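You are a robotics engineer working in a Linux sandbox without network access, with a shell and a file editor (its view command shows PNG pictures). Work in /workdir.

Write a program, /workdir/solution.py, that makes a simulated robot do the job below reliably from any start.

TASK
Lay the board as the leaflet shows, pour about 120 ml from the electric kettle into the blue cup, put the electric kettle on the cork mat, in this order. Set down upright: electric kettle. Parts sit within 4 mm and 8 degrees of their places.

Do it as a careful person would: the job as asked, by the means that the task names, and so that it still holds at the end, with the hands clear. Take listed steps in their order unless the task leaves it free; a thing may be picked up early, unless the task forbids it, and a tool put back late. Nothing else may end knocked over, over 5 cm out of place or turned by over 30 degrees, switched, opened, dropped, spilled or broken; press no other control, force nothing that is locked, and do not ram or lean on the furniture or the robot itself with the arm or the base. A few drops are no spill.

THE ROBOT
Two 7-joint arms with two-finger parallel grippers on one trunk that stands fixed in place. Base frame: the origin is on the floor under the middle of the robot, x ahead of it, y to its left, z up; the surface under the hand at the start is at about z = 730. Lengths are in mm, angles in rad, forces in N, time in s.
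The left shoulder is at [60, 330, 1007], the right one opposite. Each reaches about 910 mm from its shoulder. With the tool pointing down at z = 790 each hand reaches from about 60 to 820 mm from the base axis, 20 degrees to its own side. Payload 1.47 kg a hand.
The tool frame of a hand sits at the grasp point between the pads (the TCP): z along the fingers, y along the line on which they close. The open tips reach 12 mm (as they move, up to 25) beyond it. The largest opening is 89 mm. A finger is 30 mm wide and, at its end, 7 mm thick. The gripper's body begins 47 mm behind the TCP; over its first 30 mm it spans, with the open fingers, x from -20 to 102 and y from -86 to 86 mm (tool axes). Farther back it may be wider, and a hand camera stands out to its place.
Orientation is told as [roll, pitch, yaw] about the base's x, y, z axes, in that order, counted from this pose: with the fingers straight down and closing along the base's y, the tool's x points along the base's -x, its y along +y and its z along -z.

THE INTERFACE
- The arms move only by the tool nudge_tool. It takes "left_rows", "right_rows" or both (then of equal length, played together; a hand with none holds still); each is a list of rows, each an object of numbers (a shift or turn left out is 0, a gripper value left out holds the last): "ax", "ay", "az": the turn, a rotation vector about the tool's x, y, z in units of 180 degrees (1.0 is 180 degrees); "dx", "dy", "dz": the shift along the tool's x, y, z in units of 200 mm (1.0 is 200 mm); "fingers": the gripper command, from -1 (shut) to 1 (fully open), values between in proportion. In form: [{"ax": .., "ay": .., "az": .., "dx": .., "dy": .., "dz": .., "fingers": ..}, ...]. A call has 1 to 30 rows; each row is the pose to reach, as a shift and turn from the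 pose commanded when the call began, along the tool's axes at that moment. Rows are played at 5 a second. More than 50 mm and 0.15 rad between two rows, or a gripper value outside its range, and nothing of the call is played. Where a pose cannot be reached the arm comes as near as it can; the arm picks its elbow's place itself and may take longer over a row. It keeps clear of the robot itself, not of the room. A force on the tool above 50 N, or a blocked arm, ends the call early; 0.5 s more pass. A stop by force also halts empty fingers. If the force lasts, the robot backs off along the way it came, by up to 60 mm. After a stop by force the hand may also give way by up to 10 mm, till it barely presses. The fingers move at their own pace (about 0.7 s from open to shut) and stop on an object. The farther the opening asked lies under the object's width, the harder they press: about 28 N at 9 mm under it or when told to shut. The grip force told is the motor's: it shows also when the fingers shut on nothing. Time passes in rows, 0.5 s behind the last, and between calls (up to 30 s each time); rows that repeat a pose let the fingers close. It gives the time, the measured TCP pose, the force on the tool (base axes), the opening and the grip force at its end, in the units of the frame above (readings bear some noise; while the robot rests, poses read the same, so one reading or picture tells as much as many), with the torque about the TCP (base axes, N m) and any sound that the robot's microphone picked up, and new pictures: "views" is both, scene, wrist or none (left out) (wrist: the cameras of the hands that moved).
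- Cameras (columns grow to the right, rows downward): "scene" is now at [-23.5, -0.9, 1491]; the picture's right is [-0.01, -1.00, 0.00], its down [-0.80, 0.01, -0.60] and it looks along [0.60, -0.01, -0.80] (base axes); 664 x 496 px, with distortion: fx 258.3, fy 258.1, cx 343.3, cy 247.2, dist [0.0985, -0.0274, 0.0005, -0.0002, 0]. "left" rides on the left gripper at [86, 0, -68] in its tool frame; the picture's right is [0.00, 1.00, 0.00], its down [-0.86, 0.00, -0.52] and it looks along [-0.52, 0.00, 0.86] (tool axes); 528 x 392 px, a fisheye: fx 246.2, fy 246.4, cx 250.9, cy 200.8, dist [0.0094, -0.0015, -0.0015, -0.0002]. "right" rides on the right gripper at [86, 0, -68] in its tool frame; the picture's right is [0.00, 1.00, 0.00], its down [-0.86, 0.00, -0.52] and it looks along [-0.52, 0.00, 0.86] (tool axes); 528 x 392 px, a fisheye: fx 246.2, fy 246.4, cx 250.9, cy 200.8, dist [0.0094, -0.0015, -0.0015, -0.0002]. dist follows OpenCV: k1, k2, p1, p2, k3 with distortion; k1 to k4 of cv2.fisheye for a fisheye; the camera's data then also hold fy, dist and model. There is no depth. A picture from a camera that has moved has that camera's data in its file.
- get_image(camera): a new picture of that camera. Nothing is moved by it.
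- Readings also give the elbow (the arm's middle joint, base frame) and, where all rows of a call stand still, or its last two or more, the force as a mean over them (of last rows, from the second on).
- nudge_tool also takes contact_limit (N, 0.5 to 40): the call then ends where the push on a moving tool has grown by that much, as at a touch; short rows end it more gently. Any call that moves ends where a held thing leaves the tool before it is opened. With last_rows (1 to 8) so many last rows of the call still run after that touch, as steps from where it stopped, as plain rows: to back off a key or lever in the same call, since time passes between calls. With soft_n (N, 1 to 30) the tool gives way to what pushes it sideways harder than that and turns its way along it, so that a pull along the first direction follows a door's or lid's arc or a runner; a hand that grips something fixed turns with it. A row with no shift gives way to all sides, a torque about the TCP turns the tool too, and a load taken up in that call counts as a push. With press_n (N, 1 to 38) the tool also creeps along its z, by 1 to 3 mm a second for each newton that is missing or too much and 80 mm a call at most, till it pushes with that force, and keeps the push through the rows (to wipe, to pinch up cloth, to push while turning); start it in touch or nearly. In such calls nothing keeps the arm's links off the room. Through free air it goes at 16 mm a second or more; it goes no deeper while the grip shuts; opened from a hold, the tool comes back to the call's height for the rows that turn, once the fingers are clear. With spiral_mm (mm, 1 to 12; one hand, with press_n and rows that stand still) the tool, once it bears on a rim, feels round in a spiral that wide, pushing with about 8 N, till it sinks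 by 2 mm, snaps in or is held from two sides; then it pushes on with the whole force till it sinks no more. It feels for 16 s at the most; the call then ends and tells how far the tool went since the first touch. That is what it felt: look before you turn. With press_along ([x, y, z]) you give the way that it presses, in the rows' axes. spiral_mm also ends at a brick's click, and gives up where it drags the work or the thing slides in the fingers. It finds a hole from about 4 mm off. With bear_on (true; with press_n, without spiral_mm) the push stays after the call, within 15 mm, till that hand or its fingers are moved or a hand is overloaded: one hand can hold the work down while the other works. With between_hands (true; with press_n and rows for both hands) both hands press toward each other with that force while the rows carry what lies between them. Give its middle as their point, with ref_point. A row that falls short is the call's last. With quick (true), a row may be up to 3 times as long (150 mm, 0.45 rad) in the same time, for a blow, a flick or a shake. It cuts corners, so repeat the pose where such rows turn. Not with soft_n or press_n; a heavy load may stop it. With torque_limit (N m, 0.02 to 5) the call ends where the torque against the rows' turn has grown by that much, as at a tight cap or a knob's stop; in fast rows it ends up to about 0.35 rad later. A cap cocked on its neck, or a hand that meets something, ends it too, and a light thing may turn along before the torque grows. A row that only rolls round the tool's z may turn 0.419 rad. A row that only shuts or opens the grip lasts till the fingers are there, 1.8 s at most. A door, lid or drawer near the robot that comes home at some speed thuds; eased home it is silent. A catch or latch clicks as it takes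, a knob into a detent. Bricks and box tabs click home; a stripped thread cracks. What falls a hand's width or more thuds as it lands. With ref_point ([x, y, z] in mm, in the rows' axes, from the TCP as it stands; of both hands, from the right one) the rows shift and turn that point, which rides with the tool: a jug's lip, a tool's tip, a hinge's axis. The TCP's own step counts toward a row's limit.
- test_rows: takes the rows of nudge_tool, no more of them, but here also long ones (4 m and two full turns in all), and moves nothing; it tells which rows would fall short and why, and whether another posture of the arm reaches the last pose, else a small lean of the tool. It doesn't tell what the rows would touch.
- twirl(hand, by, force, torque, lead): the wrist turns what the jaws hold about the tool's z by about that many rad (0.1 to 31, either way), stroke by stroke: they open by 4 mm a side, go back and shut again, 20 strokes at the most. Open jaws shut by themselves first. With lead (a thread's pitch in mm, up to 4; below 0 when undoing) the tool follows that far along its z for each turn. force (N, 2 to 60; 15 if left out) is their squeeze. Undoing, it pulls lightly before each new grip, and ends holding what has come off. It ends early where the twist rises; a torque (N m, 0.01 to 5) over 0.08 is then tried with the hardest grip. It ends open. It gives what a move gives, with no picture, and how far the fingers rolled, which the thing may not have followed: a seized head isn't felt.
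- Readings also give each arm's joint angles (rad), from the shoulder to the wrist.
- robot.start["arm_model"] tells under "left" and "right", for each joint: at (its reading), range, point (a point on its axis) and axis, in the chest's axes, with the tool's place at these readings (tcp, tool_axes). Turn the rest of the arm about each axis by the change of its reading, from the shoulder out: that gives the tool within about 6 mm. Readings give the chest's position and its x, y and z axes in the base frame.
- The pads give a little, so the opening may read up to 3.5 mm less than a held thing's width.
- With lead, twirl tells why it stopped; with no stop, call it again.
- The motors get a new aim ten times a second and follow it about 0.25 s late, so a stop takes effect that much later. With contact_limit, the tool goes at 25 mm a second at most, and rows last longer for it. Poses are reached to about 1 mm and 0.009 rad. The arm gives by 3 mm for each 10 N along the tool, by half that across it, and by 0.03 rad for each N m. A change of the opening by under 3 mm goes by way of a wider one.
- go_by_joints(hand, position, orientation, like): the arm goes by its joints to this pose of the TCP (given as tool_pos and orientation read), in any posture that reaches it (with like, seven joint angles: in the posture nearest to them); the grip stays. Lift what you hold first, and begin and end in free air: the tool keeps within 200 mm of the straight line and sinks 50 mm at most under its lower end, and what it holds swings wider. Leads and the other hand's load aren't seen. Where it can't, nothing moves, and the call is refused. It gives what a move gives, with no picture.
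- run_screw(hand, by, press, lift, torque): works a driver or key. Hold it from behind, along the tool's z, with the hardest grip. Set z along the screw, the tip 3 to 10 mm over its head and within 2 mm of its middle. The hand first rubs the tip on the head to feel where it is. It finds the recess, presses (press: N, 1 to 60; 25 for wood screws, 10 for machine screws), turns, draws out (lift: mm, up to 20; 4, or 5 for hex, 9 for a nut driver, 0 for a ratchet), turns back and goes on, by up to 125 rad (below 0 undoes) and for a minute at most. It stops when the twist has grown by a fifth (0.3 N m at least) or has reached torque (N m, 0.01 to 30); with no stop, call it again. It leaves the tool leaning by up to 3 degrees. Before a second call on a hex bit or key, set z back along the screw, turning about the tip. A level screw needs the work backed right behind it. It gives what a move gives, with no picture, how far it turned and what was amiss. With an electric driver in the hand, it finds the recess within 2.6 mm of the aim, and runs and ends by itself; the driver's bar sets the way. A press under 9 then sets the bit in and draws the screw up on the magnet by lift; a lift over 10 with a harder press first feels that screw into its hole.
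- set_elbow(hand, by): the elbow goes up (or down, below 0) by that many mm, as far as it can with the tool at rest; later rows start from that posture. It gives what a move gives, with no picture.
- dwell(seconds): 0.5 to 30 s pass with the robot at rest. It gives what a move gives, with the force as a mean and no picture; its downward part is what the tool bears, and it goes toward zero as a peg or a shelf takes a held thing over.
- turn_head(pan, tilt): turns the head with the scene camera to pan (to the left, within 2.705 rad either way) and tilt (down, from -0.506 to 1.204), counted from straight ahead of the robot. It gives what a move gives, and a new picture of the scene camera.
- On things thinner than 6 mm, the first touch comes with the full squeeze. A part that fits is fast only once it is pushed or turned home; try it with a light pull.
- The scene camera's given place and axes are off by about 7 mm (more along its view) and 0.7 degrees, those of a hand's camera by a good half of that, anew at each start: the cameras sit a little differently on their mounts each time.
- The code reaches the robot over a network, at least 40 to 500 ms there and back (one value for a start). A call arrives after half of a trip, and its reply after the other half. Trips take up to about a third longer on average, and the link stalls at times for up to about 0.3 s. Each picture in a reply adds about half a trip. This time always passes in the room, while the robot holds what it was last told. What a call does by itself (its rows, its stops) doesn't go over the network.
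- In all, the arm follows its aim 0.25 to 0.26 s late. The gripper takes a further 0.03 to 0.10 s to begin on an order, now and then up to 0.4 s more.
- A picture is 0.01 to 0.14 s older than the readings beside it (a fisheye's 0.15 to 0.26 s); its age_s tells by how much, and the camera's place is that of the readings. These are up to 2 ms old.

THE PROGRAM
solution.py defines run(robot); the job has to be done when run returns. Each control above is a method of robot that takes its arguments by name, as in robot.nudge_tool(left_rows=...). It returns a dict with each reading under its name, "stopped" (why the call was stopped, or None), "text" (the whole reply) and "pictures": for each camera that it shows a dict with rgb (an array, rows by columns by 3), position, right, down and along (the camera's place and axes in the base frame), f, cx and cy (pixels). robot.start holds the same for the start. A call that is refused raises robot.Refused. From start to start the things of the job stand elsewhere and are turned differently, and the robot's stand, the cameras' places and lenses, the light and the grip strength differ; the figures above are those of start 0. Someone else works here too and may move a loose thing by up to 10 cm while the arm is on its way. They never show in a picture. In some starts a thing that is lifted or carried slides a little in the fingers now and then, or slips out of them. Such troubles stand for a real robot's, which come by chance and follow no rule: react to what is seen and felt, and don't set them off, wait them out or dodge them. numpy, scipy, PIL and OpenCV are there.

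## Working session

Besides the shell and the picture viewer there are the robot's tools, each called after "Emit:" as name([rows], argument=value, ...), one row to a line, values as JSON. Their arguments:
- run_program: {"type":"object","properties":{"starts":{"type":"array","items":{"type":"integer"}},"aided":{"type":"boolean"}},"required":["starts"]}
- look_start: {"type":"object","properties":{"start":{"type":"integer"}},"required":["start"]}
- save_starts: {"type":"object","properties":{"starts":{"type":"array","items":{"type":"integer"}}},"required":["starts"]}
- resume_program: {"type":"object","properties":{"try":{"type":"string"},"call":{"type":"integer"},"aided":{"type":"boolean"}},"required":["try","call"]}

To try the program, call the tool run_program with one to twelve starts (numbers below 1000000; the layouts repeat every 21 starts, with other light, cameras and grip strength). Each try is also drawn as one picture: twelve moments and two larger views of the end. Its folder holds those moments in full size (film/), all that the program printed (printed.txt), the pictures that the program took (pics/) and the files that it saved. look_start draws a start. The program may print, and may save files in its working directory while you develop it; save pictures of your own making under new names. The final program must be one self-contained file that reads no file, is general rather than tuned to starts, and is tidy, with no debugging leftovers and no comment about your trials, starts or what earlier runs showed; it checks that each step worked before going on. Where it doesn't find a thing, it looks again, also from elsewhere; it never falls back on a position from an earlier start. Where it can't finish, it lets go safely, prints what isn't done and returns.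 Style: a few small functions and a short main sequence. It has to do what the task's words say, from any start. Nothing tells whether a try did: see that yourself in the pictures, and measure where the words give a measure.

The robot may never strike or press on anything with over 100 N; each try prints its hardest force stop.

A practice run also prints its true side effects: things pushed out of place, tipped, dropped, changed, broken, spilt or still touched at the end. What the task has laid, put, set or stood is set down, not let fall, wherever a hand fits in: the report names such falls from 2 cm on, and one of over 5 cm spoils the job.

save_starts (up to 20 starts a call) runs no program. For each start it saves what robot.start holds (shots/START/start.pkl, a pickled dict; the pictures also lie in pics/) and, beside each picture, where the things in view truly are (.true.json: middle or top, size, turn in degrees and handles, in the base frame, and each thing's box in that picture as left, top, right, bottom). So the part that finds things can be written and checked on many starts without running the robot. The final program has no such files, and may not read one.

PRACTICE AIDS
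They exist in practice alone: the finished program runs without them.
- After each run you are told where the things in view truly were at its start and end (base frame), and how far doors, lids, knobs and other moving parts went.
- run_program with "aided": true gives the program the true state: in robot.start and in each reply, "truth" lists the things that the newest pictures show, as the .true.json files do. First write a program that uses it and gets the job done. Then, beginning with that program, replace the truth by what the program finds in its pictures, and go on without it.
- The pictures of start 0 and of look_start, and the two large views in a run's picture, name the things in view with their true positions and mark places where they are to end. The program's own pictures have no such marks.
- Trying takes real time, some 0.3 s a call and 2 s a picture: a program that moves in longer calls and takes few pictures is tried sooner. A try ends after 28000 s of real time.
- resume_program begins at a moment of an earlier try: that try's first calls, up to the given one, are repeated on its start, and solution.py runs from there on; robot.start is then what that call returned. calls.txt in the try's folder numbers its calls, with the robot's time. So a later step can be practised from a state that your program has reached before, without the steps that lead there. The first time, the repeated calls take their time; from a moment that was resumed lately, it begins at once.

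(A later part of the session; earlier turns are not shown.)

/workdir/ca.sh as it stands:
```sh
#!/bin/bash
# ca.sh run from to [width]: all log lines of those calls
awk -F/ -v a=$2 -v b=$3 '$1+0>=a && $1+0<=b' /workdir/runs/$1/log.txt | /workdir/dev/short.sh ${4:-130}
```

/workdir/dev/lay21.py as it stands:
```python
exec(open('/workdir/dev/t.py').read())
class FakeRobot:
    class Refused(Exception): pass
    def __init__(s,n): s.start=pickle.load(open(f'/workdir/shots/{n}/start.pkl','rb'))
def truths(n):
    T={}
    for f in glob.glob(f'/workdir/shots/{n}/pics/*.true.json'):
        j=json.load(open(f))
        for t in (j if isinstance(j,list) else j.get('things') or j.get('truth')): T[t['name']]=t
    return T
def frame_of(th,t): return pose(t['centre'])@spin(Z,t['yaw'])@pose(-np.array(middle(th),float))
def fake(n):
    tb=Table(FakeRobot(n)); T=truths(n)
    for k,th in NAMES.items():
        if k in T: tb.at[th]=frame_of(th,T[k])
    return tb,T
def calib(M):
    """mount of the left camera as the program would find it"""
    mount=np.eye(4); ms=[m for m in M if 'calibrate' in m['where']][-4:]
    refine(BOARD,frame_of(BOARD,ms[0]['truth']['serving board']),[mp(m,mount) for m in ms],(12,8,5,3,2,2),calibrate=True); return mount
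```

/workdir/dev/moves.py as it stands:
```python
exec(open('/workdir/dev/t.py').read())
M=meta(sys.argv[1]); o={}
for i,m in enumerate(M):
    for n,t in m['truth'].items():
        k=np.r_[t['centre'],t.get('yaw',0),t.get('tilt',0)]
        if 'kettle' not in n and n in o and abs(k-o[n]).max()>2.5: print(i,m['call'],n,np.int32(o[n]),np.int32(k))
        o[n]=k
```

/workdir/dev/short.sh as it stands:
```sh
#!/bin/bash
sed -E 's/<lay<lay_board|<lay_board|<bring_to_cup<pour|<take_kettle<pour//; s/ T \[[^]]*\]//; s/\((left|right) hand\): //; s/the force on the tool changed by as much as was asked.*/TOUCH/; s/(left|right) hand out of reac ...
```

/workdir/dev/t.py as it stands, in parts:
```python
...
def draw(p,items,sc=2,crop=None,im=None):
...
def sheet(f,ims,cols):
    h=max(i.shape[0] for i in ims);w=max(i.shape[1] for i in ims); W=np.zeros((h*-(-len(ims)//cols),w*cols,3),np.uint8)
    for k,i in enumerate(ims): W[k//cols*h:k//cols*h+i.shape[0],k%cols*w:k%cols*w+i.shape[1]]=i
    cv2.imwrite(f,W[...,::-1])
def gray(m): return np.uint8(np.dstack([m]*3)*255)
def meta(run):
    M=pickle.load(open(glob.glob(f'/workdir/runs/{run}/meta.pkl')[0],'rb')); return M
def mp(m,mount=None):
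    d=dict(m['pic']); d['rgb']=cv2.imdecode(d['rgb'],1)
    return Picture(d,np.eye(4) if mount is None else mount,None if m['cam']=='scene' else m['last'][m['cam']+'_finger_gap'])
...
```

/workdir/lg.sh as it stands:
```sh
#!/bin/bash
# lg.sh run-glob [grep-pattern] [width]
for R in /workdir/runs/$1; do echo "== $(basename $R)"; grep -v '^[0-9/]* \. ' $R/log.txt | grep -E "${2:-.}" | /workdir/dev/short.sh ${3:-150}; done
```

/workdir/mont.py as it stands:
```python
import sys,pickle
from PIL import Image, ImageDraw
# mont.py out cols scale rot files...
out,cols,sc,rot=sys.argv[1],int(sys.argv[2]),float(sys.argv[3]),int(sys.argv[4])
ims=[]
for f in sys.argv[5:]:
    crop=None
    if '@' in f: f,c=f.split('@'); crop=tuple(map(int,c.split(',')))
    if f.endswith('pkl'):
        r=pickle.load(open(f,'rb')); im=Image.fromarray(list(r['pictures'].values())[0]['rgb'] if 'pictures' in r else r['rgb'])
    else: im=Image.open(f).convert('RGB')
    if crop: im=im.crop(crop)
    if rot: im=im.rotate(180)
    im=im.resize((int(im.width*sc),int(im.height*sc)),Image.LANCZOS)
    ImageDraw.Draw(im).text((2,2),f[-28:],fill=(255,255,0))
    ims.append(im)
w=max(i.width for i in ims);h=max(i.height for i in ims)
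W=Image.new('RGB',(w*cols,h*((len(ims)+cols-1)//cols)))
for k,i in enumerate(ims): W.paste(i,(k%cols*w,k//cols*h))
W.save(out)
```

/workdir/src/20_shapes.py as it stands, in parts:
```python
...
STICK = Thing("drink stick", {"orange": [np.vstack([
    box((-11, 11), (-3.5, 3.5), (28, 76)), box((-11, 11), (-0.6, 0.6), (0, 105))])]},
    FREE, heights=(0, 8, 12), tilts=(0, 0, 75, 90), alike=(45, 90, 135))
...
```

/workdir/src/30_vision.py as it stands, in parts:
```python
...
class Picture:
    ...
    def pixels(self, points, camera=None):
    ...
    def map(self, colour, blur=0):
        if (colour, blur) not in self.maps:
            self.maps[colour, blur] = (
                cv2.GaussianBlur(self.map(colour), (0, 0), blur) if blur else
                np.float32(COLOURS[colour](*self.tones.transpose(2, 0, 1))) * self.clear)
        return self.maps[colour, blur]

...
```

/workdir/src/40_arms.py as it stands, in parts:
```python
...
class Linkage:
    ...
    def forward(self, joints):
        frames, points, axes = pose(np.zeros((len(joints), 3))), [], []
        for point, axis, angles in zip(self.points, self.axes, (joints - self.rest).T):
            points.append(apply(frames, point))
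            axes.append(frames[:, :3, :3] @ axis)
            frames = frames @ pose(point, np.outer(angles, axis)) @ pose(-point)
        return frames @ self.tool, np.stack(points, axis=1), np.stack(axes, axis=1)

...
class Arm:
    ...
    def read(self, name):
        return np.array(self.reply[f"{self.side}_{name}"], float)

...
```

```bash
cd /workdir && ./ca.sh 018_start16 75 82 100; ./ca.sh 018_start16 110 114 100; echo; python3 dev/moves.py 018_start14; ./lg.sh 018_start14 '!|grasp|=' 130 | grep -v 'every row'; echo;  python3 dev/moves.py 018_start12; ./lg.sh 018_start12 '!|grasp|=|turning' 130 | grep -v 'every row'
```

```text
75/135 . nu l [333. 235.4 779.9] F [0. -0.5 -0.4] g 18.0 0.1 seize
76/136 . nu l [334.4 233.7 778.5] F [0.2 0.4 0.1] g 18.0 0.1 move_exactly<seize
77/137 . nu l [333.4 234.1 777.4] F [1.3 0.3 0.8] g 18.0 0.1 move_exactly<seize
78/139 . nu l [333.4 234. 777.4] F [0.4 -0.7 0.6] g 6.7 27.7 grip<seize
79/139 inhand teaspoon [-0.6 0.3 -0.3 0.2 0.2]
80/141 ! nu l [333.4 233.2 820.8] F [-0.5 0.7 0.3] g 0.0 21.5 set_in_place row 7 the held thing left
81/143 . nu l [333.4 233.2 820.7] F [0.5 -0.2 0.5] g 18.2 0.0 grip<let_go<set_in_place
82/145 . nu l [332.2 232.8 897.1] F [0.4 -1. 0.6] g 18.2 0.0 let_go<set_in_place
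110/193 . nu l [328.7 233.2 777.7] F [-0.2 -0.6 -0.3] g 17.8 0.1 move_exactly<seize
111/194 . nu l [328.5 233.2 777.6] F [-0.1 0.4 -0.9] g 6.6 27.2 grip<seize
112/194 inhand teaspoon [-0.4 -0.3 -0.1 0. -3.7]
113/196 . nu l [327.7 233.3 818.4] F [-0.3 -0.2 -0.1] g 6.6 27.6 set_in_place
114/198 ! nu l [367.7 178.3 873.4] F [-0.8 -1. -0.3] g 0.0 22.3 carry<set_in_place row 8 the held th

11 41 drink stick [405 222 790 -90   0] [402 219 790 -87   0]
11 41 blue cup [534 287 774 -59   0] [529 286 774 -58   0]
11 41 crockery board [455 222 748 -90   0] [452 220 748 -89   0]
16 57 drink stick [402 219 790 -87   0] [401 218 791 -82   0]
16 57 long teaspoon [453 135 757   1   0] [457 137 757   5   5]
16 57 blue cup [529 286 774 -58   0] [525 293 774 -55   0]
16 57 crockery board [452 220 748 -89   0] [450 223 748 -85   0]
17 62 drink stick [401 218 791 -82   0] [364 -92 835  69   0]
18 75 drink stick [364 -92 835  69   0] [366 -92 794  69   0]
18 75 silver sachet [620  18 734   0   0] [623  31 736   0   0]
28 107 long teaspoon [459 137 757   5   4] [463 -18 772 159   3]
29 116 long teaspoon [463 -18 772 159   3] [460 -17 749 159   5]
39 149 blue cup [524 295 774 -54   0] [ 452 -110  800   69    0]
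40 157 blue cup [ 452 -110  800   69    0] [ 452 -109  778   69    0]
82 279 matt spoon [ 901 -146  802  -41   46] [ 898 -152  805  -35   47]
113 347 matt spoon [ 898 -152  805  -35   47] [ 901 -146  802  -41   46]
== 018_start14
21/46 grasp drink stick 36 1.6624622357687509 0.2244239512064048 [-0. 0. -1.]
34/62 !MOVED crockery board [455.0, 222.0, 748.0] [452.0, 220.0, 748.0] -90.0 -89.0
45/80 grasp drink stick 36 1.709945609695351 0.019582319608717924 [-0. 0. -1.]
56/96 !MOVED crockery board [452.0, 220.0, 748.0] [450.0, 223.0, 748.0] -89.0 -85.0
67/113 ! nu l [365.5 -92.7 817.4] F [-0.5 0.3 -0.7] g 6.7 28.0 move_exactly<set_in_place ['heard: rip']
68/116 ! nu l [364.7 -92.3 810.1] F [-0.5 0. -0.2] g 6.7 27.6 set_in_place row 11 TOUCH
89/155 grasp teaspoon 8 1.0622344762632878 0.5 [-0. 0. -1.]
109/192 ! nu l [455.9 -14.9 769.5] F [0. -0.6 -0.2] g 6.8 27.1 set_in_place row 11 TOUCH
130/229 grasp blue cup 78 1.4380395538109174 0.7588190451025207 [0. 0. -1.]
151/274 ! nu l [446.3 -124.2 808.3] F [-0.9 0.3 -1.] g 78.8 28.1 set_in_place row 12 TOUCH
166/301 !REFUSED go_by_joints it found no way there; nothing moved travel<circle<find
167/307 ! nu r [228.3 240.3 1086.4] F [-0.3 -0.3 1.4] g 88.8 0.1 travel<circle<find ['OOR: row 23 (row 23: the arm is stretched; s
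168/308 ! nu r [228. 240.7 1083.8] F [0.1 -0.1 0.4] g 88.8 0.1 travel<circle<find ['OOR: row 1 (row 1: the arm is stretched; short
170/309 ! nu r [226.8 241.7 1083.] F [-0.3 0.1 -0.7] g 88.8 0.0 circle<find ['OOR: row 1 (row 1: the arm is stretched; short by 7.
172/310 ! nu r [221.7 244.3 1081.4] F [0.1 0.9 -0.6] g 88.8 0.0 circle<find ['OOR: row 2 (row 2: the arm is stretched; short by 19
335/589 =water [131, 131, 124]
349/623 ! nu r [567.4 -475.9 849.3] F [-0.6 -0.8 -6.4] g 29.4 28.3 lower_kettle<put_on_mat row 18 TOUCH
360/642 ! nu r [568.1 -479.7 847.9] F [0.1 0.8 -8.7] g 28.1 28.2 put_back row 17 TOUCH
364/650 =FINAL [-1.4 -0.5 0.5 0. 0.] [0.1 0.4 0.3 -0. -5.] [-0.8 -0.6 0. 0. 0.] kettle [1.7 -7.6 7.5] 0
364/650 =real time 1215 cpu 115

10 34 drink stick [319 335 790 -86   0] [319 335 791 -89   0]
11 38 drink stick [319 335 791 -89   0] [ 488   -8  835 -176    0]
12 53 drink stick [ 488   -8  835 -176    0] [ 488   -8  794 -176    0]
22 84 long teaspoon [374 254 757   4   0] [378  46 771 -86   1]
23 93 long teaspoon [378  46 771 -86   1] [379  46 749 -86   0]
27 103 blue cup [421 421 774  79   0] [395 366 774  79   0]
28 105 blue cup [395 366 774  79   0] [385 344 774  79   0]
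33 125 blue cup [384 344 774  79   0] [ 465   77  801 -176    0]
34 133 blue cup [ 465   77  801 -176    0] [ 466   79  778 -175    0]
38 143 matt spoon [898 -52 805 -35  47] [901 -46 802 -41  46]
39 145 matt spoon [901 -46 802 -41  46] [898 -52 805 -35  47]
41 151 matt spoon [898 -52 805 -35  47] [901 -46 802 -41  46]
52 195 drink stick [ 488   -8  794 -176    0] [ 489  -11  794 -176    5]
54 199 serving board [ 448   51  750 -176    0] [ 418   22  785 -174   28]
54 199 drink stick [ 489  -12  794 -176    7] [ 459  -53  794 -176   34]
54 199 long teaspoon [379  46 749 -86   0] [364 -25 764 -75  28]
54 199 blue cup [ 466   78  778 -175    0] [ 435   32  822 -169   28]
55 201 serving board [ 418   22  785 -174   28] [ 388   15  766 -173   13]
55 201 drink stick [ 459  -53  794 -176   34] [ 430  -54  795 -174   20]
55 201 long teaspoon [364 -25 764 -75  28] [345 -43 751 -62  23]
55 201 blue cup [ 435   32  822 -169   28] [ 404   31  798 -163   13]
56 202 serving board [ 388   15  766 -173   13] [ 385   14  763 -173   10]
56 202 drink stick [ 430  -54  795 -174   20] [ 426  -55  795 -174   17]
56 202 long teaspoon [345 -43 751 -62  23] [341 -47 749 -59  23]
56 202 blue cup [ 404   31  798 -163   13] [ 401   30  794 -161   11]
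58 208 serving board [ 384   13  762 -173   10] [ 383   16  750 -174    0]
58 208 drink stick [ 425  -56  795 -174   17] [ 425  -45  795 -174    5]
58 208 long teaspoon [339 -49 749 -58  22] [336 -50 747 -60  10]
58 208 blue cup [ 400   29  793 -160   10] [ 399   37  778 -159    0]
== 018_start12
20/48 grasp drink stick 36 9.486791754531433 0.0037443793548808113 [0. 0. -1.]
46/87 ! nu l [487.2 -8. 809.1] F [0.1 0.2 1.2] g 6.6 28.1 set_in_place row 11 TOUCH
67/128 grasp teaspoon 8 1.8405251877651279 0.5 [0. 0. -1.]
86/168 ! nu l [379.2 41.4 769.9] F [-0.2 -0.8 0.2] g 6.8 27.1 set_in_place row 11 TOUCH
107/211 grasp blue cup 112 2.091846231814634 0.0 [0. 0. -1.]
127/248 ! nu l [481.2 80. 808.2] F [0.1 -0.2 -1.6] g 79.7 27.7 set_in_place row 12 TOUCH
147/288 turning 178.78208846810622 178.78208846810622 2.701652220303468 [0. -0.2 -1.] -0.9999999999999999 0.0
162/336 ! nu r [644.9 -534.6 986.] F [-0.5 0.5 0.8] g 68.4 0.0 let_go ['OOR: row 8 (row 8: the arm is stretched; short by 10.0 mm 
163/337 ! nu r [642.4 -534.7 990.1] F [0.1 0.8 0.1] g 68.4 0.1 travel<circle<find ['OOR: row 1 (row 1: the arm is stretched; short
198/412 !MOVED serving board [448.0, 51.0, 750.0] [423.0, 25.0, 784.0] -176.0 -175.0
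199/412 !MOVED serving board [423.0, 25.0, 784.0] [418.0, 22.0, 785.0] -175.0 -174.0
200/413 !MOVED serving board [418.0, 22.0, 785.0] [391.0, 17.0, 768.0] -174.0 -173.0
201/413 !MOVED serving board [391.0, 17.0, 768.0] [388.0, 15.0, 766.0] -173.0 -173.0
202/413 !MOVED serving board [388.0, 15.0, 766.0] [385.0, 14.0, 763.0] -173.0 -173.0
203/413 =water [42, 0, 0]
205/419 !MOVED serving board [383.0, 13.0, 761.0] [383.0, 16.0, 750.0] -174.0 -174.0
289/506 =water [125, 118, 119]
298/536 ! nu r [519.8 -415.4 859.3] F [0.1 -1.5 -10.7] g 30.1 27.8 lower_kettle<put_on_mat row 17 the arm was blocked (hand on som
299/537 ! nu r [520.4 -416.2 859.6] F [1. -0.1 -8.3] g 30.1 27.9 lower_kettle<put_on_mat ['the right wrist leant on something, up 
300/538 ! nu r [520.4 -416.1 859.4] F [-0.4 -0.5 -6.6] g 30.1 27.9 lower_kettle<put_on_mat ['the right wrist leant on something, u
301/538 ! nu r [520.3 -416. 859.4] F [0.2 0.1 -6.7] g 30.1 27.5 lower_kettle<put_on_mat ['the right wrist leant on something, up t
302/540 ! nu r [520.7 -416.3 859.1] F [1.1 -0.2 -7.8] g 30.1 28.1 lower_kettle<put_on_mat row 1 the arm was blocked (hand on somet
303/540 ! nu r [520.6 -416.3 859.3] F [-0.1 0.1 -6.7] g 30.1 28.0 lower_kettle<put_on_mat ['the right wrist leant on something, up
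304/541 ! nu r [520.4 -416.3 859.4] F [0.3 0.5 -7.8] g 30.1 27.5 lower_kettle<put_on_mat ['the right wrist leant on something, up 
305/542 ! nu r [520.9 -416.4 859.1] F [0. 0.5 -7.5] g 30.1 28.1 lower_kettle<put_on_mat row 1 the arm was blocked (hand on somethi
306/544 ! nu r [522. -417.2 858.1] F [-0.2 0.3 -7.2] g 29.4 28.2 lower_kettle<put_on_mat row 1 the arm was blocked (hand on someth
307/544 ! nu r [521.8 -417.2 858.3] F [-0.7 -0.6 -6.7] g 29.4 27.9 lower_kettle<put_on_mat ['the right wrist leant on something, u
308/545 ! nu r [521.8 -417.1 858.3] F [0.1 -0.6 -7.3] g 29.4 27.9 lower_kettle<put_on_mat ['the right wrist leant on something, up
309/546 ! nu r [521.7 -417.1 858.3] F [-0.2 0.1 -6.1] g 29.4 27.7 lower_kettle<put_on_mat ['the right wrist leant on something, up
310/547 ! nu r [522. -417.3 858.1] F [-0.4 -0.6 -7.7] g 29.4 28.3 lower_kettle<put_on_mat row 1 the arm was blocked (hand on somet
311/550 ! nu r [522.5 -418.7 916.5] F [0.5 -0.1 -8.] g 30.0 27.8 put_on_mat ['the right wrist leant on something, up to 29 N', 'ha
312/556 ! go l [330.1 480.2 1150.4] F [-0.2 -0.2 -0.4] g 88.9 0.1 travel<put_on_mat ['hardest press of base, trunk or arm so far: 
314/559 ! nu r [519.7 -415.6 924.2] F [-0.7 -0.2 -7.8] g 30.0 27.8 carry<put_on_mat ['hardest press of base, trunk or arm so far: 
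315/565 ! go l [485.1 -129.3 1041.7] F [-0.8 0.1 -0.1] g 88.9 0.2 travel<watch<put_on_mat ['hardest press of base, trunk or arm so
317/568 ! nu r [518.5 -416.2 885.] F [0. -0.6 -8.8] g 30.2 28.2 lower_kettle<put_on_mat ['hardest press of base, trunk or arm so f
318/571 ! nu r [519.4 -414.8 866.5] F [-0.7 -1.3 -10.4] g 30.2 27.8 lower_kettle<put_on_mat row 13 the arm was blocked (hand on so
319/572 ! nu r [519.8 -415.3 866.] F [1.3 -0.3 -8.3] g 30.2 27.8 lower_kettle<put_on_mat ['the right wrist leant on something, up 
320/572 ! nu r [519.6 -415.2 866.] F [-0.2 0.5 -8.7] g 30.2 28.2 lower_kettle<put_on_mat ['the right wrist leant on something, up 
321/573 ! nu r [519.6 -415.2 866.] F [-0.2 0.4 -8.4] g 30.2 28.2 lower_kettle<put_on_mat ['the right wrist leant on something, up 
322/574 ! nu r [520. -415.2 865.6] F [-0.9 -0.4 -8.2] g 30.2 27.9 lower_kettle<put_on_mat row 1 the arm was blocked (hand on somet
323/575 ! nu r [520.1 -415.6 865.6] F [0.1 -0.8 -8.7] g 30.2 27.8 lower_kettle<put_on_mat ['the right wrist leant on something, up
324/576 ! nu r [520. -415.5 865.7] F [0.5 0. -7.5] g 30.2 28.0 lower_kettle<put_on_mat ['the right wrist leant on something, up to
325/577 ! nu r [519.9 -415.5 865.7] F [0.9 -1.4 -7.5] g 30.2 28.2 lower_kettle<put_on_mat ['the right wrist leant on something, up
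326/578 ! nu r [520.5 -415.9 865.3] F [0.6 0.3 -7.9] g 30.2 27.8 lower_kettle<put_on_mat row 1 the arm was blocked (hand on someth
327/579 ! nu r [520.3 -415.9 865.5] F [-0.1 0.1 -6.4] g 30.2 27.8 lower_kettle<put_on_mat ['the right wrist leant on something, up
328/580 ! nu r [520.2 -415.8 865.6] F [0.1 -0.4 -7.2] g 30.2 27.8 lower_kettle<put_on_mat ['the right wrist leant on something, up
329/581 ! nu r [521.1 -416. 865.2] F [-0.4 -0.1 -7.5] g 30.2 27.6 lower_kettle<put_on_mat row 1 the arm was blocked (hand on somet
330/582 ! nu r [520.8 -415.9 865.5] F [0.7 -1. -7.8] g 30.2 27.5 lower_kettle<put_on_mat ['the right wrist leant on something, up 
331/585 ! nu r [521.6 -416.7 922.5] F [0. -0.3 -9.9] g 30.2 28.0 put_on_mat ['the right wrist leant on something, up to 42 N', 'ha
332/587 ! go l [329.7 481.3 1150.8] F [0.3 1.5 0.2] g 88.9 0.1 travel<put_on_mat ['hardest press of base, trunk or arm so far: 59 
334/589 ! nu r [518.3 -416.4 925.2] F [-1. 0.1 -8.3] g 30.2 28.0 carry<put_on_mat ['hardest press of base, trunk or arm so far: 59
335/592 ! go l [485.8 -128.7 1041.9] F [0.5 -0.8 -0.3] g 88.9 0.0 travel<watch<put_on_mat ['hardest press of base, trunk or arm so
337/595 ! nu r [519.1 -415.8 887.1] F [-0.3 0.6 -8.8] g 31.0 27.7 lower_kettle<put_on_mat ['hardest press of base, trunk or arm so
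338/598 ! nu r [519.7 -414.9 867.9] F [-3.8 -3.4 -16.3] g 31.0 27.2 lower_kettle<put_on_mat row 12 the arm was blocked (hand on so
339/599 ! nu r [520. -414.6 866.5] F [-0.1 -0.3 -8.6] g 31.4 28.0 lower_kettle<put_on_mat row 1 the arm was blocked; the commanded
340/600 ! nu r [520.2 -414.7 866.3] F [-0.1 0.3 -9.] g 31.4 27.9 lower_kettle<put_on_mat ['the right wrist leant on something, up 
341/601 ! nu r [520.2 -414.6 866.1] F [0. -0.3 -7.] g 31.4 27.9 lower_kettle<put_on_mat ['the right wrist leant on something, up t
342/602 ! nu r [520.1 -414.5 865.8] F [0.1 -1.1 -7.3] g 31.4 28.3 lower_kettle<put_on_mat ['the right wrist leant on something, up
343/603 ! nu r [520.5 -414.5 865.3] F [-0.4 2.4 -8.] g 30.5 28.0 lower_kettle<put_on_mat row 1 the arm was blocked (hand on someth
344/604 ! nu r [521.2 -415.8 864.8] F [-1.4 0.9 -7.] g 30.5 27.6 lower_kettle<put_on_mat ['the right wrist leant on something, up 
345/605 ! nu r [521.1 -415.8 864.9] F [-0.7 0.1 -6.8] g 30.5 27.7 lower_kettle<put_on_mat ['the right wrist leant on something, up
346/606 ! nu r [521. -415.8 865.] F [-0.7 -0.4 -7.] g 30.5 28.0 lower_kettle<put_on_mat ['the right wrist leant on something, up t
347/607 ! nu r [522.4 -415.8 864.] F [-0.2 -1.8 -10.2] g 29.9 28.0 lower_kettle<put_on_mat row 1 the arm was blocked (hand on some
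348/608 ! nu r [522.3 -416.1 864.3] F [0.5 -0.3 -6.7] g 29.9 27.5 lower_kettle<put_on_mat ['the right wrist leant on something, up
349/609 ! nu r [522.3 -416. 864.2] F [0.4 0.9 -7.3] g 29.9 27.9 lower_kettle<put_on_mat ['the right wrist leant on something, up t
350/609 ! nu r [522.2 -416. 864.2] F [0.4 0.2 -6.2] g 29.9 27.5 lower_kettle<put_on_mat ['the right wrist leant on something, up t
351/612 ! nu r [522.6 -417.3 919.1] F [0.1 1.1 -9.4] g 29.9 27.3 put_on_mat ['the right wrist leant on something, up to 53 N', 'ha
352/615 ! go l [330.6 479.9 1150.3] F [0.3 -0.7 -0.2] g 88.9 0.0 travel<put_on_mat ['hardest press of base, trunk or arm so far: 5
354/618 ! nu r [518.2 -415.5 927.1] F [-0.9 0.5 -8.4] g 29.9 27.5 carry<put_on_mat ['hardest press of base, trunk or arm so far: 5
355/620 ! go l [485.7 -128.3 1040.9] F [-0.7 -0.3 -1.] g 88.9 0.0 travel<watch<put_on_mat ['hardest press of base, trunk or arm so
357/623 ! nu r [518.6 -415.1 888.3] F [0.4 1.1 -7.9] g 30.3 27.9 lower_kettle<put_on_mat ['hardest press of base, trunk or arm so 
358/626 ! nu r [519.6 -415.4 875.5] F [0.5 -1.7 -8.8] g 30.3 28.2 lower_kettle<put_on_mat row 10 the arm was blocked (hand on some
359/627 ! nu r [519.3 -414.9 875.1] F [0.7 -0.7 -9.1] g 30.3 28.5 lower_kettle<put_on_mat ['the right wrist leant on something, up
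360/628 ! nu r [519.3 -414.7 874.9] F [-0.1 -0.2 -9.5] g 30.3 27.8 lower_kettle<put_on_mat ['the right wrist leant on something, u
361/628 ! nu r [519.3 -414.6 874.8] F [0. -0.1 -9.9] g 30.3 28.1 lower_kettle<put_on_mat ['the right wrist leant on something, up 
362/630 ! nu r [520.3 -414.6 873.7] F [-0.1 0.1 -9.] g 30.3 27.3 lower_kettle<put_on_mat row 1 the arm was blocked (hand on someth
363/630 ! nu r [520.5 -414.6 873.5] F [-0.1 -0.4 -9.] g 30.3 27.1 lower_kettle<put_on_mat ['the right wrist leant on something, up
364/631 ! nu r [520.5 -414.5 873.4] F [0. 0.6 -8.6] g 30.3 28.0 lower_kettle<put_on_mat ['the right wrist leant on something, up t
365/632 ! nu r [520.4 -414.3 873.2] F [-0.3 0.1 -8.7] g 30.3 28.0 lower_kettle<put_on_mat ['the right wrist leant on something, up
366/633 ! nu r [520.8 -413.9 872.2] F [-0.1 0.2 -7.9] g 30.3 27.4 lower_kettle<put_on_mat row 1 the arm was blocked (hand on somet
367/634 ! nu r [520.7 -413.8 872.3] F [-1.1 0.8 -8.5] g 30.3 27.8 lower_kettle<put_on_mat ['the right wrist leant on something, up
368/635 ! nu r [520.6 -413.8 872.3] F [0.3 -0.7 -8.3] g 30.3 27.7 lower_kettle<put_on_mat ['the right wrist leant on something, up
369/636 ! nu r [520.9 -413.8 872.] F [0. 0.2 -8.] g 30.3 28.2 lower_kettle<put_on_mat row 1 the arm was blocked (hand on something
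370/637 ! nu r [522.5 -414.4 871.] F [0.8 -0.5 -8.7] g 30.3 27.7 lower_kettle<put_on_mat row 1 the arm was blocked (hand on someth
371/641 ! nu r [521.5 -414.4 930.6] F [-0.4 0.3 -9.] g 30.3 27.8 put_on_mat ['the right wrist leant on something, up to 11 N', 'ha
372/643 ! go l [331.3 479. 1150.] F [0.6 0.7 0.7] g 88.9 0.0 travel<put_on_mat ['hardest press of base, trunk or arm so far: 59 N'
374/646 ! nu r [519.3 -416. 928.8] F [0.7 -1. -7.5] g 30.3 27.4 carry<put_on_mat ['hardest press of base, trunk or arm so far: 59 
375/648 ! go l [485.9 -129.1 1041.8] F [1. 0.8 -0.4] g 88.9 0.0 travel<watch<put_on_mat ['hardest press of base, trunk or arm so f
377/651 ! nu r [519.1 -415.2 888.] F [0.7 0.3 -8.9] g 30.3 28.0 lower_kettle<put_on_mat ['hardest press of base, trunk or arm so f
378/655 ! nu r [519.4 -414.8 888.2] F [0.9 -1.2 -9.7] g 30.3 28.0 lower_kettle<put_on_mat row 9 the arm was blocked (hand on somet
379/656 ! nu r [519.1 -414.9 886.1] F [0.4 0.1 -8.7] g 30.3 27.7 lower_kettle<put_on_mat ['hardest press of base, trunk or arm so 
380/656 ! nu r [519.6 -415. 885.3] F [0.6 -0.1 -8.8] g 30.3 28.0 lower_kettle<put_on_mat ['hardest press of base, trunk or arm so 
381/657 ! nu r [519.5 -414.7 883.3] F [-0.2 0.5 -8.6] g 30.3 27.9 lower_kettle<put_on_mat ['hardest press of base, trunk or arm so
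382/658 ! nu r [519.3 -415. 881.7] F [-0.7 0.5 -8.5] g 30.3 27.6 lower_kettle<put_on_mat ['hardest press of base, trunk or arm so 
383/659 ! nu r [519.5 -414.2 880.3] F [0.3 -0.3 -8.8] g 30.3 27.6 lower_kettle<put_on_mat ['hardest press of base, trunk or arm so
384/660 ! nu r [519.6 -414.7 878.6] F [-0.6 -0.9 -8.3] g 30.3 27.6 lower_kettle<put_on_mat ['hardest press of base, trunk or arm s
385/661 ! nu r [519.4 -415. 877.4] F [-0.6 -0.1 -8.8] g 30.3 27.9 lower_kettle<put_on_mat ['the right wrist leant on something, up
386/662 ! nu r [519.6 -415. 877.1] F [0.7 -0.4 -8.3] g 30.3 27.9 lower_kettle<put_on_mat ['the right wrist leant on something, up 
387/663 ! nu r [519.4 -414.7 877.] F [-0.3 -0.5 -10.1] g 30.3 27.9 lower_kettle<put_on_mat ['the right wrist leant on something, u
388/664 ! nu r [519.2 -414. 876.4] F [0.3 0.4 -8.9] g 30.3 28.0 lower_kettle<put_on_mat ['the right wrist leant on something, up t
389/665 ! nu r [520.1 -413.6 874.7] F [0.2 -0.5 -9.5] g 30.3 27.8 lower_kettle<put_on_mat row 1 the arm was blocked (hand on somet
390/666 ! nu r [519.7 -413.5 875.] F [-0.7 -0.3 -8.7] g 30.3 27.8 lower_kettle<put_on_mat ['the right wrist leant on something, up
391/669 ! nu r [520.2 -415.9 934.] F [0.5 -0.1 -9.1] g 30.8 27.6 put_on_mat ['the right wrist leant on something, up to 36 N', 'ha
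392/671 ! go l [330.1 481.6 1149.8] F [-1. -0.2 0.3] g 88.9 0.1 travel<put_on_mat ['hardest press of base, trunk or arm so far: 59
393/673 ! go l [330. 480.2 1149.5] F [0.4 -0.6 0.4] g 88.9 0.2 travel ['hardest press of base, trunk or arm so far: 59 N', 'stops 
395/675 ! nu r [519. -415. 902.2] F [0.6 0.2 -8.5] g 30.8 27.1 carry<put_back ['hardest press of base, trunk or arm so far: 59 N',
396/679 ! nu r [520.5 -414.4 888.1] F [0.1 -0.5 -8.5] g 30.8 27.7 put_back row 12 the arm was blocked (hand on something outside);
397/680 ! nu r [521.2 -414.7 889.] F [2.2 -2.1 1.8] g 50.3 0.9 grip<let_go<put_back ['hardest press of base, trunk or arm so far: 
398/683 ! nu r [472.9 -472.6 879.2] F [0. 0.5 0.3] g 50.0 0.0 let_go<put_back ['hardest press of base, trunk or arm so far: 59 N',
399/685 ! nu r [474.1 -473.4 1030.6] F [0.3 0.5 0.4] g 50.0 0.0 travel ['hardest press of base, trunk or arm so far: 59 N', 'stops
400/690 ! go r [329.6 -480.5 1149.9] F [-0.1 -0.3 0.] g 50.0 0.0 travel ['hardest press of base, trunk or arm so far: 59 N', 'stop
400/690 =FINAL [-0.7 3. -0.5 0. -5.] [-22.6 58.7 2.3 -24. -10.] [1.3 6. 0. -15. 0.] kettle [6.1 -8.3 7.5] 0
400/690 =real time 1138 cpu 68
```

```bash
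cd /workdir; cat > dev/post.py <<'E'
exec(open('/workdir/dev/lay21.py').read())
tb,T=fake(1); M=meta(sys.argv[1]); h=sys.argv[2]; L=getattr(tb,h).linkage
for i in map(int,sys.argv[3:]):
    l=M[i]['last']; j=np.array(l[h+'_joint angles']); P=L.forward(j[None])[1][0]
    print(i,M[i]['call'],M[i]['where'][12:30],j,'elbow',np.int32(l[h+'_elbow']),'w',np.int32(P[4]),np.int32(P[6]),'tcp',np.int32(l[h+'_tool_pos']))
E
python3 dev/post.py 018_start14 left 9 10 11 15 16 17 18; python3 dev/post.py 018_start12 right 50 52 54 -1;  ./ca.sh 018_start14 26 31; ./ca.sh 018_start12 186 198 110 | grep -v 'headings'; python3 mont.py /tmp/a.png 3 .8 0 runs/018_start14/film/0[2345]*.png runs/018_start12/film/0[89]*.png
```

```text
9 26 seize<lay<lay_boar [ 1.43 -0.57 -1.07  2.52 -0.6   1.   -0.3 ] elbow [  86  471 1269] w [ 346  273 1137] [ 399  219 1040] tcp [400 219 890]
10 28 seize<lay<lay_boar [ 1.52 -0.43 -1.24  2.59 -0.59  0.79 -0.33] elbow [ 103  438 1280] w [ 344  272 1085] [399 220 988] tcp [399 220 838]
11 41 circle<find<lay<la [ 1.63 -1.18 -0.93  2.66 -1.11  1.45 -1.69] elbow [ 114  588 1147] w [ 280  275 1171] [ 328  207 1080] tcp [369 215 936]
15 52 seize<lay<lay_boar [ 1.09 -0.2  -0.78  2.61 -0.21  0.69 -0.95] elbow [  85  364 1302] w [ 334  251 1083] [401 216 986] tcp [400 216 836]
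16 57 set_in_place<lay<l [ 1.11 -0.09 -0.81  2.64 -0.11  0.56 -1.03] elbow [  95  336 1301] w [ 330  249 1052] [401 220 956] tcp [400 219 806]
17 62 set_in_place<lay<l [ 1.39  0.34 -0.47  2.    0.21  0.85  2.  ] elbow [ 111  192 1268] w [ 311  -37 1097] [ 363  -92 1000] tcp [363 -93 850]
18 75 circle<circle_boar [ 0.85  0.37 -0.05  1.73  0.04  1.05 -2.19] elbow [ 166  213 1262] w [ 397  -24 1153] [ 448  -79 1055] tcp [444 -80 906]
50 191 fill_cup<pour [-0.07  0.14  0.24  2.48 -0.48 -0.78  0.22] elbow [ 154 -323 1289] w [ 387 -274 1033] [ 478 -203 1076] tcp [ 602 -131 1032]
52 195 fill_cup<pour [ 0.02  0.12  0.23  2.52 -0.26 -0.79 -0.17] elbow [ 148 -315 1290] w [ 369 -252 1028] [ 468 -196 1072] tcp [ 598 -134 1030]
54 199 fill_cup<pour [ 0.09  0.01  0.24  2.69 -0.09 -0.82 -0.5 ] elbow [ 111 -314 1300] w [ 317 -241 1023] [ 422 -193 1066] tcp [ 553 -138 1022]
-1 376 mat_stays<put_on_m [-1.08  1.    0.4   1.94 -1.79 -1.41  0.39] elbow [ 208 -561 1123] w [ 386 -612  826] [ 424 -530  910] tcp [ 518 -416  928]
26/52 refine drink stick pic 9 q 0.54 [-5. 2.9 1.6 18.6 0.8] seize
27/55 . nu l [399.5 220.3 838.6] F [-0.2 -0.9 0.6] g 42.3 0.0 seize
28/55 refine drink stick pic 10 q 0.40 [-5.4 2. 2.3 25. 7.8] seize
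28/55 settle drink stick pic 10 q 0.54 [-4.6 -1.3 0.5 28.8 0.] seize
29/57 . nu l [399.5 221.4 832.] F [-1.2 0.2 0.6] g 27.4 0.0 seize
30/58 . nu l [400.9 221.3 810.1] F [-0.5 0.3 -0.9] g 27.4 0.1 seize
31/59 . nu l [399.9 219.8 806.2] F [0.4 -0.2 -0.1] g 27.4 0.0 move_exactly<seize
186/393 . go l [558.4 237.5 1100.8] F [0.1 0.5 -0.1] g 88.9 0.0 travel<watch<bring_to_cup
187/393 refine serving board pic 48 q 0.79 [-1. -0.4 0. 0.3 0.] track<bring_to_cup
188/400 . nu r [603.5 -208.8 1024.] F [0. -0.2 -9.4] g 32.3 27.8 carry<bring_to_cup
189/402 . nu r [602.7 -131.5 1032.4] F [-0.5 0.5 -9.4] g 32.3 27.8 carry<bring_to_cup
190/402 refine serving board pic 49 q 0.66 [-1.2 -0.6 0. 0.4 0.] track<bring_to_cup
191/402 water 0.0 tilt 10.7 [5.8 -3.3 326.1]
191/402 hold kettle q 0.73 [0.6 0.1 -0.8 -0.6 -1.6] 1
192/404 . nu r [596.6 -138.3 1023.2] F [0.4 -0.8 -9.5] g 32.9 28.2 fill_cup<pour
193/404 water 0.0 tilt 17.4 [3.6 -8.6 284.6]
193/404 hold kettle q 0.75 [-0.1 -0.1 -1.3 0.3 -1.] 1
194/407 . nu r [598.2 -134. 1030.1] F [-0.1 0. -8.2] g 30.1 28.0 fill_cup<pour
195/407 water 0.0 tilt 25.5 [4.5 -6. 257.9]
195/407 hold kettle q 0.77 [-0.1 -1.2 -0.5 -0.3 -0.8] 1
196/409 . nu r [596.3 -128.7 1029.4] F [-0.6 2.3 -3.4] g 27.1 28.0 fill_cup<pour
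197/409 water 0.0 tilt 27.3 [2.2 -2.9 249.3]
197/409 hold kettle q 0.71 [-6.7 -10. -6.1 -2.1 -3.] 1
198/412 !MOVED serving board [448.0, 51.0, 750.0] [423.0, 25.0, 784.0] -176.0 -175.0
198/412 . nu r [553.9 -138.9 1022.] F [0.5 1.7 -4.9] g 27.1 27.8 fill_cup<pour
```

View /tmp/a.png

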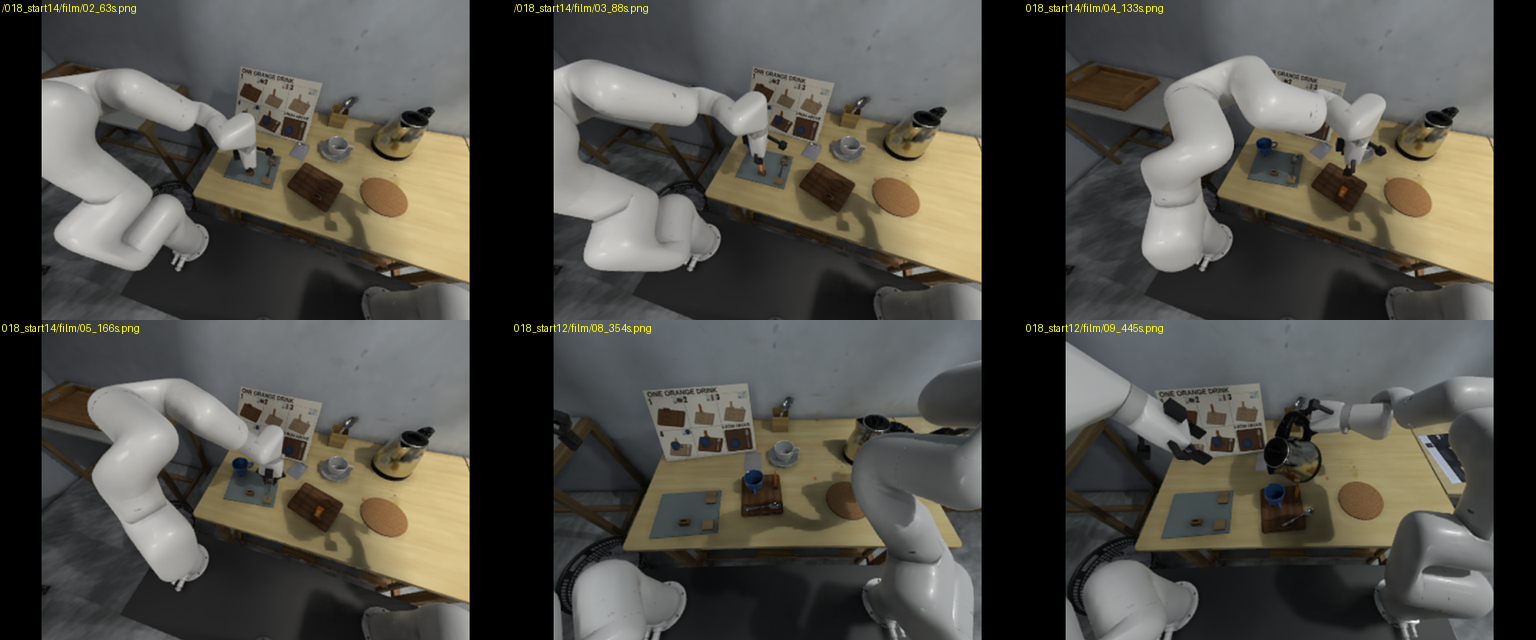

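```bash
cd /workdir; ./lg.sh 018_start14 'search' 100 | head -8;  ./lg.sh 018_start14 'search kettle' 100 | tail -n +3;  ./lg.sh 018_start19 '!|grasp|=|turning|headings|watch' 200 | grep -v TOUCH | head -22; cat > /tmp/a.py <<'E'
exec(open('/workdir/dev/lay21.py').read())
M=meta('018_start14'); mount=calib(M); ims=[]
for i in (1,5,11,18,22):
    p=mp(M[i],mount); c=p.pixels(np.array([620,20,734.])); ims.append(cv2.getRectSubPix(draw(p,[],2),(260,260),tuple(2*c))[::-1,::-1])
ims.append(ims[0]*0)
for i in (5,6,7,8,9,10):
    p=mp(M[i],mount); ims.append(draw(p,[(STICK,frame_of(STICK,M[i]['truth']['drink stick']))],1,260))
for i in (5,6,7,8,9,10):
    p=mp(M[i],mount); ims.append(draw(p,[(STICK,frame_of(STICK,M[i]['truth']['drink stick']))],1,260,im=gray(p.map('orange'))))
sheet('/tmp/a.png',ims,6)
print([m['truth'].get('silver sachet') for m in M[16:20:3]])
E
python3 /tmp/a.py
```

```text
== 018_start14
3/5 search serving board pic 0 q 0.98 [-13.6 2.9 0. 0.2 0.] survey
3/5 search crockery board pic 0 q 0.81 ('at', array([439.5, 219.5, 730.]), -90) survey
3/5 search blue cup pic 0 q 0.96 [1.4 7.8 -28.2 -2.9 94.1] survey
3/5 search cork mat pic 0 q 0.96 [-13.7 10.7 0. -0. 0.] survey
3/5 search kettle pic 0 q 0.40 [-520.2 913.6 0.5 -85.9 0.] survey
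4/12 search kettle pic 1 q 0.50 [-521.8 915.1 0.5 -87.1 0.] survey
13/29 search serving board pic 5 q 0.87 [1. -0.8 0. -0.2 0.] calibrate
4/12 search kettle pic 1 q 0.50 [-521.8 915.1 0.5 -87.1 0.] survey
173/310 search kettle pic 46 q 0.12 [-636.9 697.9 0.5 -47.9 0.] find
175/321 search kettle pic 47 q 0.32 [-600. 809. 0.5 -101.6 0.] survey<places<find
176/325 search kettle pic 48 q 0.94 [-19.2 13.7 0.5 0.7 0.] survey<places<find
182/336 search kettle pic 51 q 0.71 [-5.7 -5.7 0.5 -0.2 0.] find
197/363 search kettle pic 56 q 0.54 [-7.3 -5.2 0.5 -2.6 0.] find
210/390 search kettle pic 60 q 0.62 [-6.3 -6.8 0.5 -0.3 0.] find
225/417 search kettle pic 65 q 0.74 [-6.5 -3.8 0.5 0.6 0.] find
246/465 search kettle pic 70 q 0.64 [-8.8 -6.3 0.5 0.4 0.] find
== 018_start19
20/43 grasp drink stick 24 7.679102216532441 8.472786730469313 [0. 1. -0.2]
64/119 grasp teaspoon 8 8.483803831911784 0.0 [-0. 0. -1.]
121/228 grasp blue cup 44 1.5581761783940453 13.7 [1. -0. -0.2]
139/263 ! nu l [340.8 11.8 842.4] F [0. 0.4 3.4] g 78.3 28.0 move_exactly<set_in_place row 9 the force on the tool passed its limit at 57 N (the readings ['stops so far: 1, the hardest at 57 N']
141/266 ! nu l [340.5 11.8 843.4] F [0.8 -0.3 3.6] g 88.7 0.1 grip<let_go<set_in_place ['stops so far: 1, the hardest at 57 N']
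142/268 ! nu l [386.2 65.5 867.] F [-0.8 0.6 0.] g 88.7 0.2 let_go<set_in_place ['stops so far: 1, the hardest at 57 N']
143/269 ! nu l [386. 66.1 950.4] F [-0.6 0.2 0.2] g 88.7 0.1 travel<circle<circle_board<first_misplaced<lay ['stops so far: 1, the hardest at 57 N']
144/271 ! go l [376. -15.3 949.9] F [0.5 0.2 0.3] g 88.7 0.1 travel<circle<circle_board<first_misplaced ['stops so far: 1, the hardest at 57 N']
145/272 ! nu l [374.9 -14.8 907.8] F [-0.5 0.8 0.5] g 88.7 0.1 travel<circle<circle_board<first_misplaced<lay ['stops so far: 1, the hardest at 57 N']
147/276 ! nu l [365.3 -8.4 909.1] F [0.4 0.5 0.6] g 88.7 0.0 circle<circle_board<first_misplaced ['stops so far: 1, the hardest at 57 N']
149/279 ! nu l [358. -18.8 908.6] F [-0.2 0. 0.4] g 88.7 0.0 circle<circle_board<first_misplaced ['stops so far: 1, the hardest at 57 N']
151/283 ! nu l [367. -25.1 908.1] F [0.4 -0.6 1.3] g 88.7 0.0 circle<circle_board<first_misplaced ['stops so far: 1, the hardest at 57 N']
153/285 ! nu l [367.6 -25.7 949.5] F [-0.8 0.6 0.2] g 88.7 0.0 travel<pour ['stops so far: 1, the hardest at 57 N']
154/291 ! go l [329.5 479.6 1150.1] F [0.1 -0.3 0.3] g 88.7 0.1 travel<pour ['stops so far: 1, the hardest at 57 N']
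155/294 ! go r [623.5 -215.4 1059.5] F [-0.4 0.8 0.1] g 88.6 0.1 travel<circle<find ['stops so far: 1, the hardest at 57 N']
157/296 ! nu r [546.7 -285.2 1059.9] F [-0.1 -0.9 0.6] g 88.6 0.1 circle<find ['stops so far: 1, the hardest at 57 N']
159/298 ! nu r [522.6 -389.1 1059.9] F [-0.3 -0.3 -0.4] g 88.6 0.0 circle<find ['stops so far: 1, the hardest at 57 N']
160/298 turning 137.16164225209616 137.16164225209616 1.3811980635047547 [0. 0. -1.] -1.0 0.0
161/309 ! go r [685.1 -340.7 1029.] F [0.2 0.5 -0.6] g 88.6 0.1 travel<seize ['stops so far: 1, the hardest at 57 N']
162/310 ! nu r [685.4 -340.9 1023.3] F [0.3 -0.7 -0.7] g 88.6 0.1 travel<seize ['stops so far: 1, the hardest at 57 N']
163/312 ! nu r [685.5 -340.8 1001.5] F [0.3 0.2 -0.7] g 82.7 0.0 seize ['stops so far: 1, the hardest at 57 N']
[{'name': 'silver sachet', 'centre': [620.0, 18.0, 734.0], 'corners': [[686.0, 37.0, 731.0], [573.0, 70.0, 732.0], [554.0, -7.0, 734.0], [671.0, -27.0, 731.0]], 'top_z': 743.0}, {'name': 'silver sachet', 'centre': [623.0, 31.0, 736.0], 'corners': [[687.0, 32.0, 731.0], [590.0, 93.0, 732.0], [553.0, 22.0, 732.0], [665.0, -20.0, 731.0]], 'top_z': 749.0}]
```

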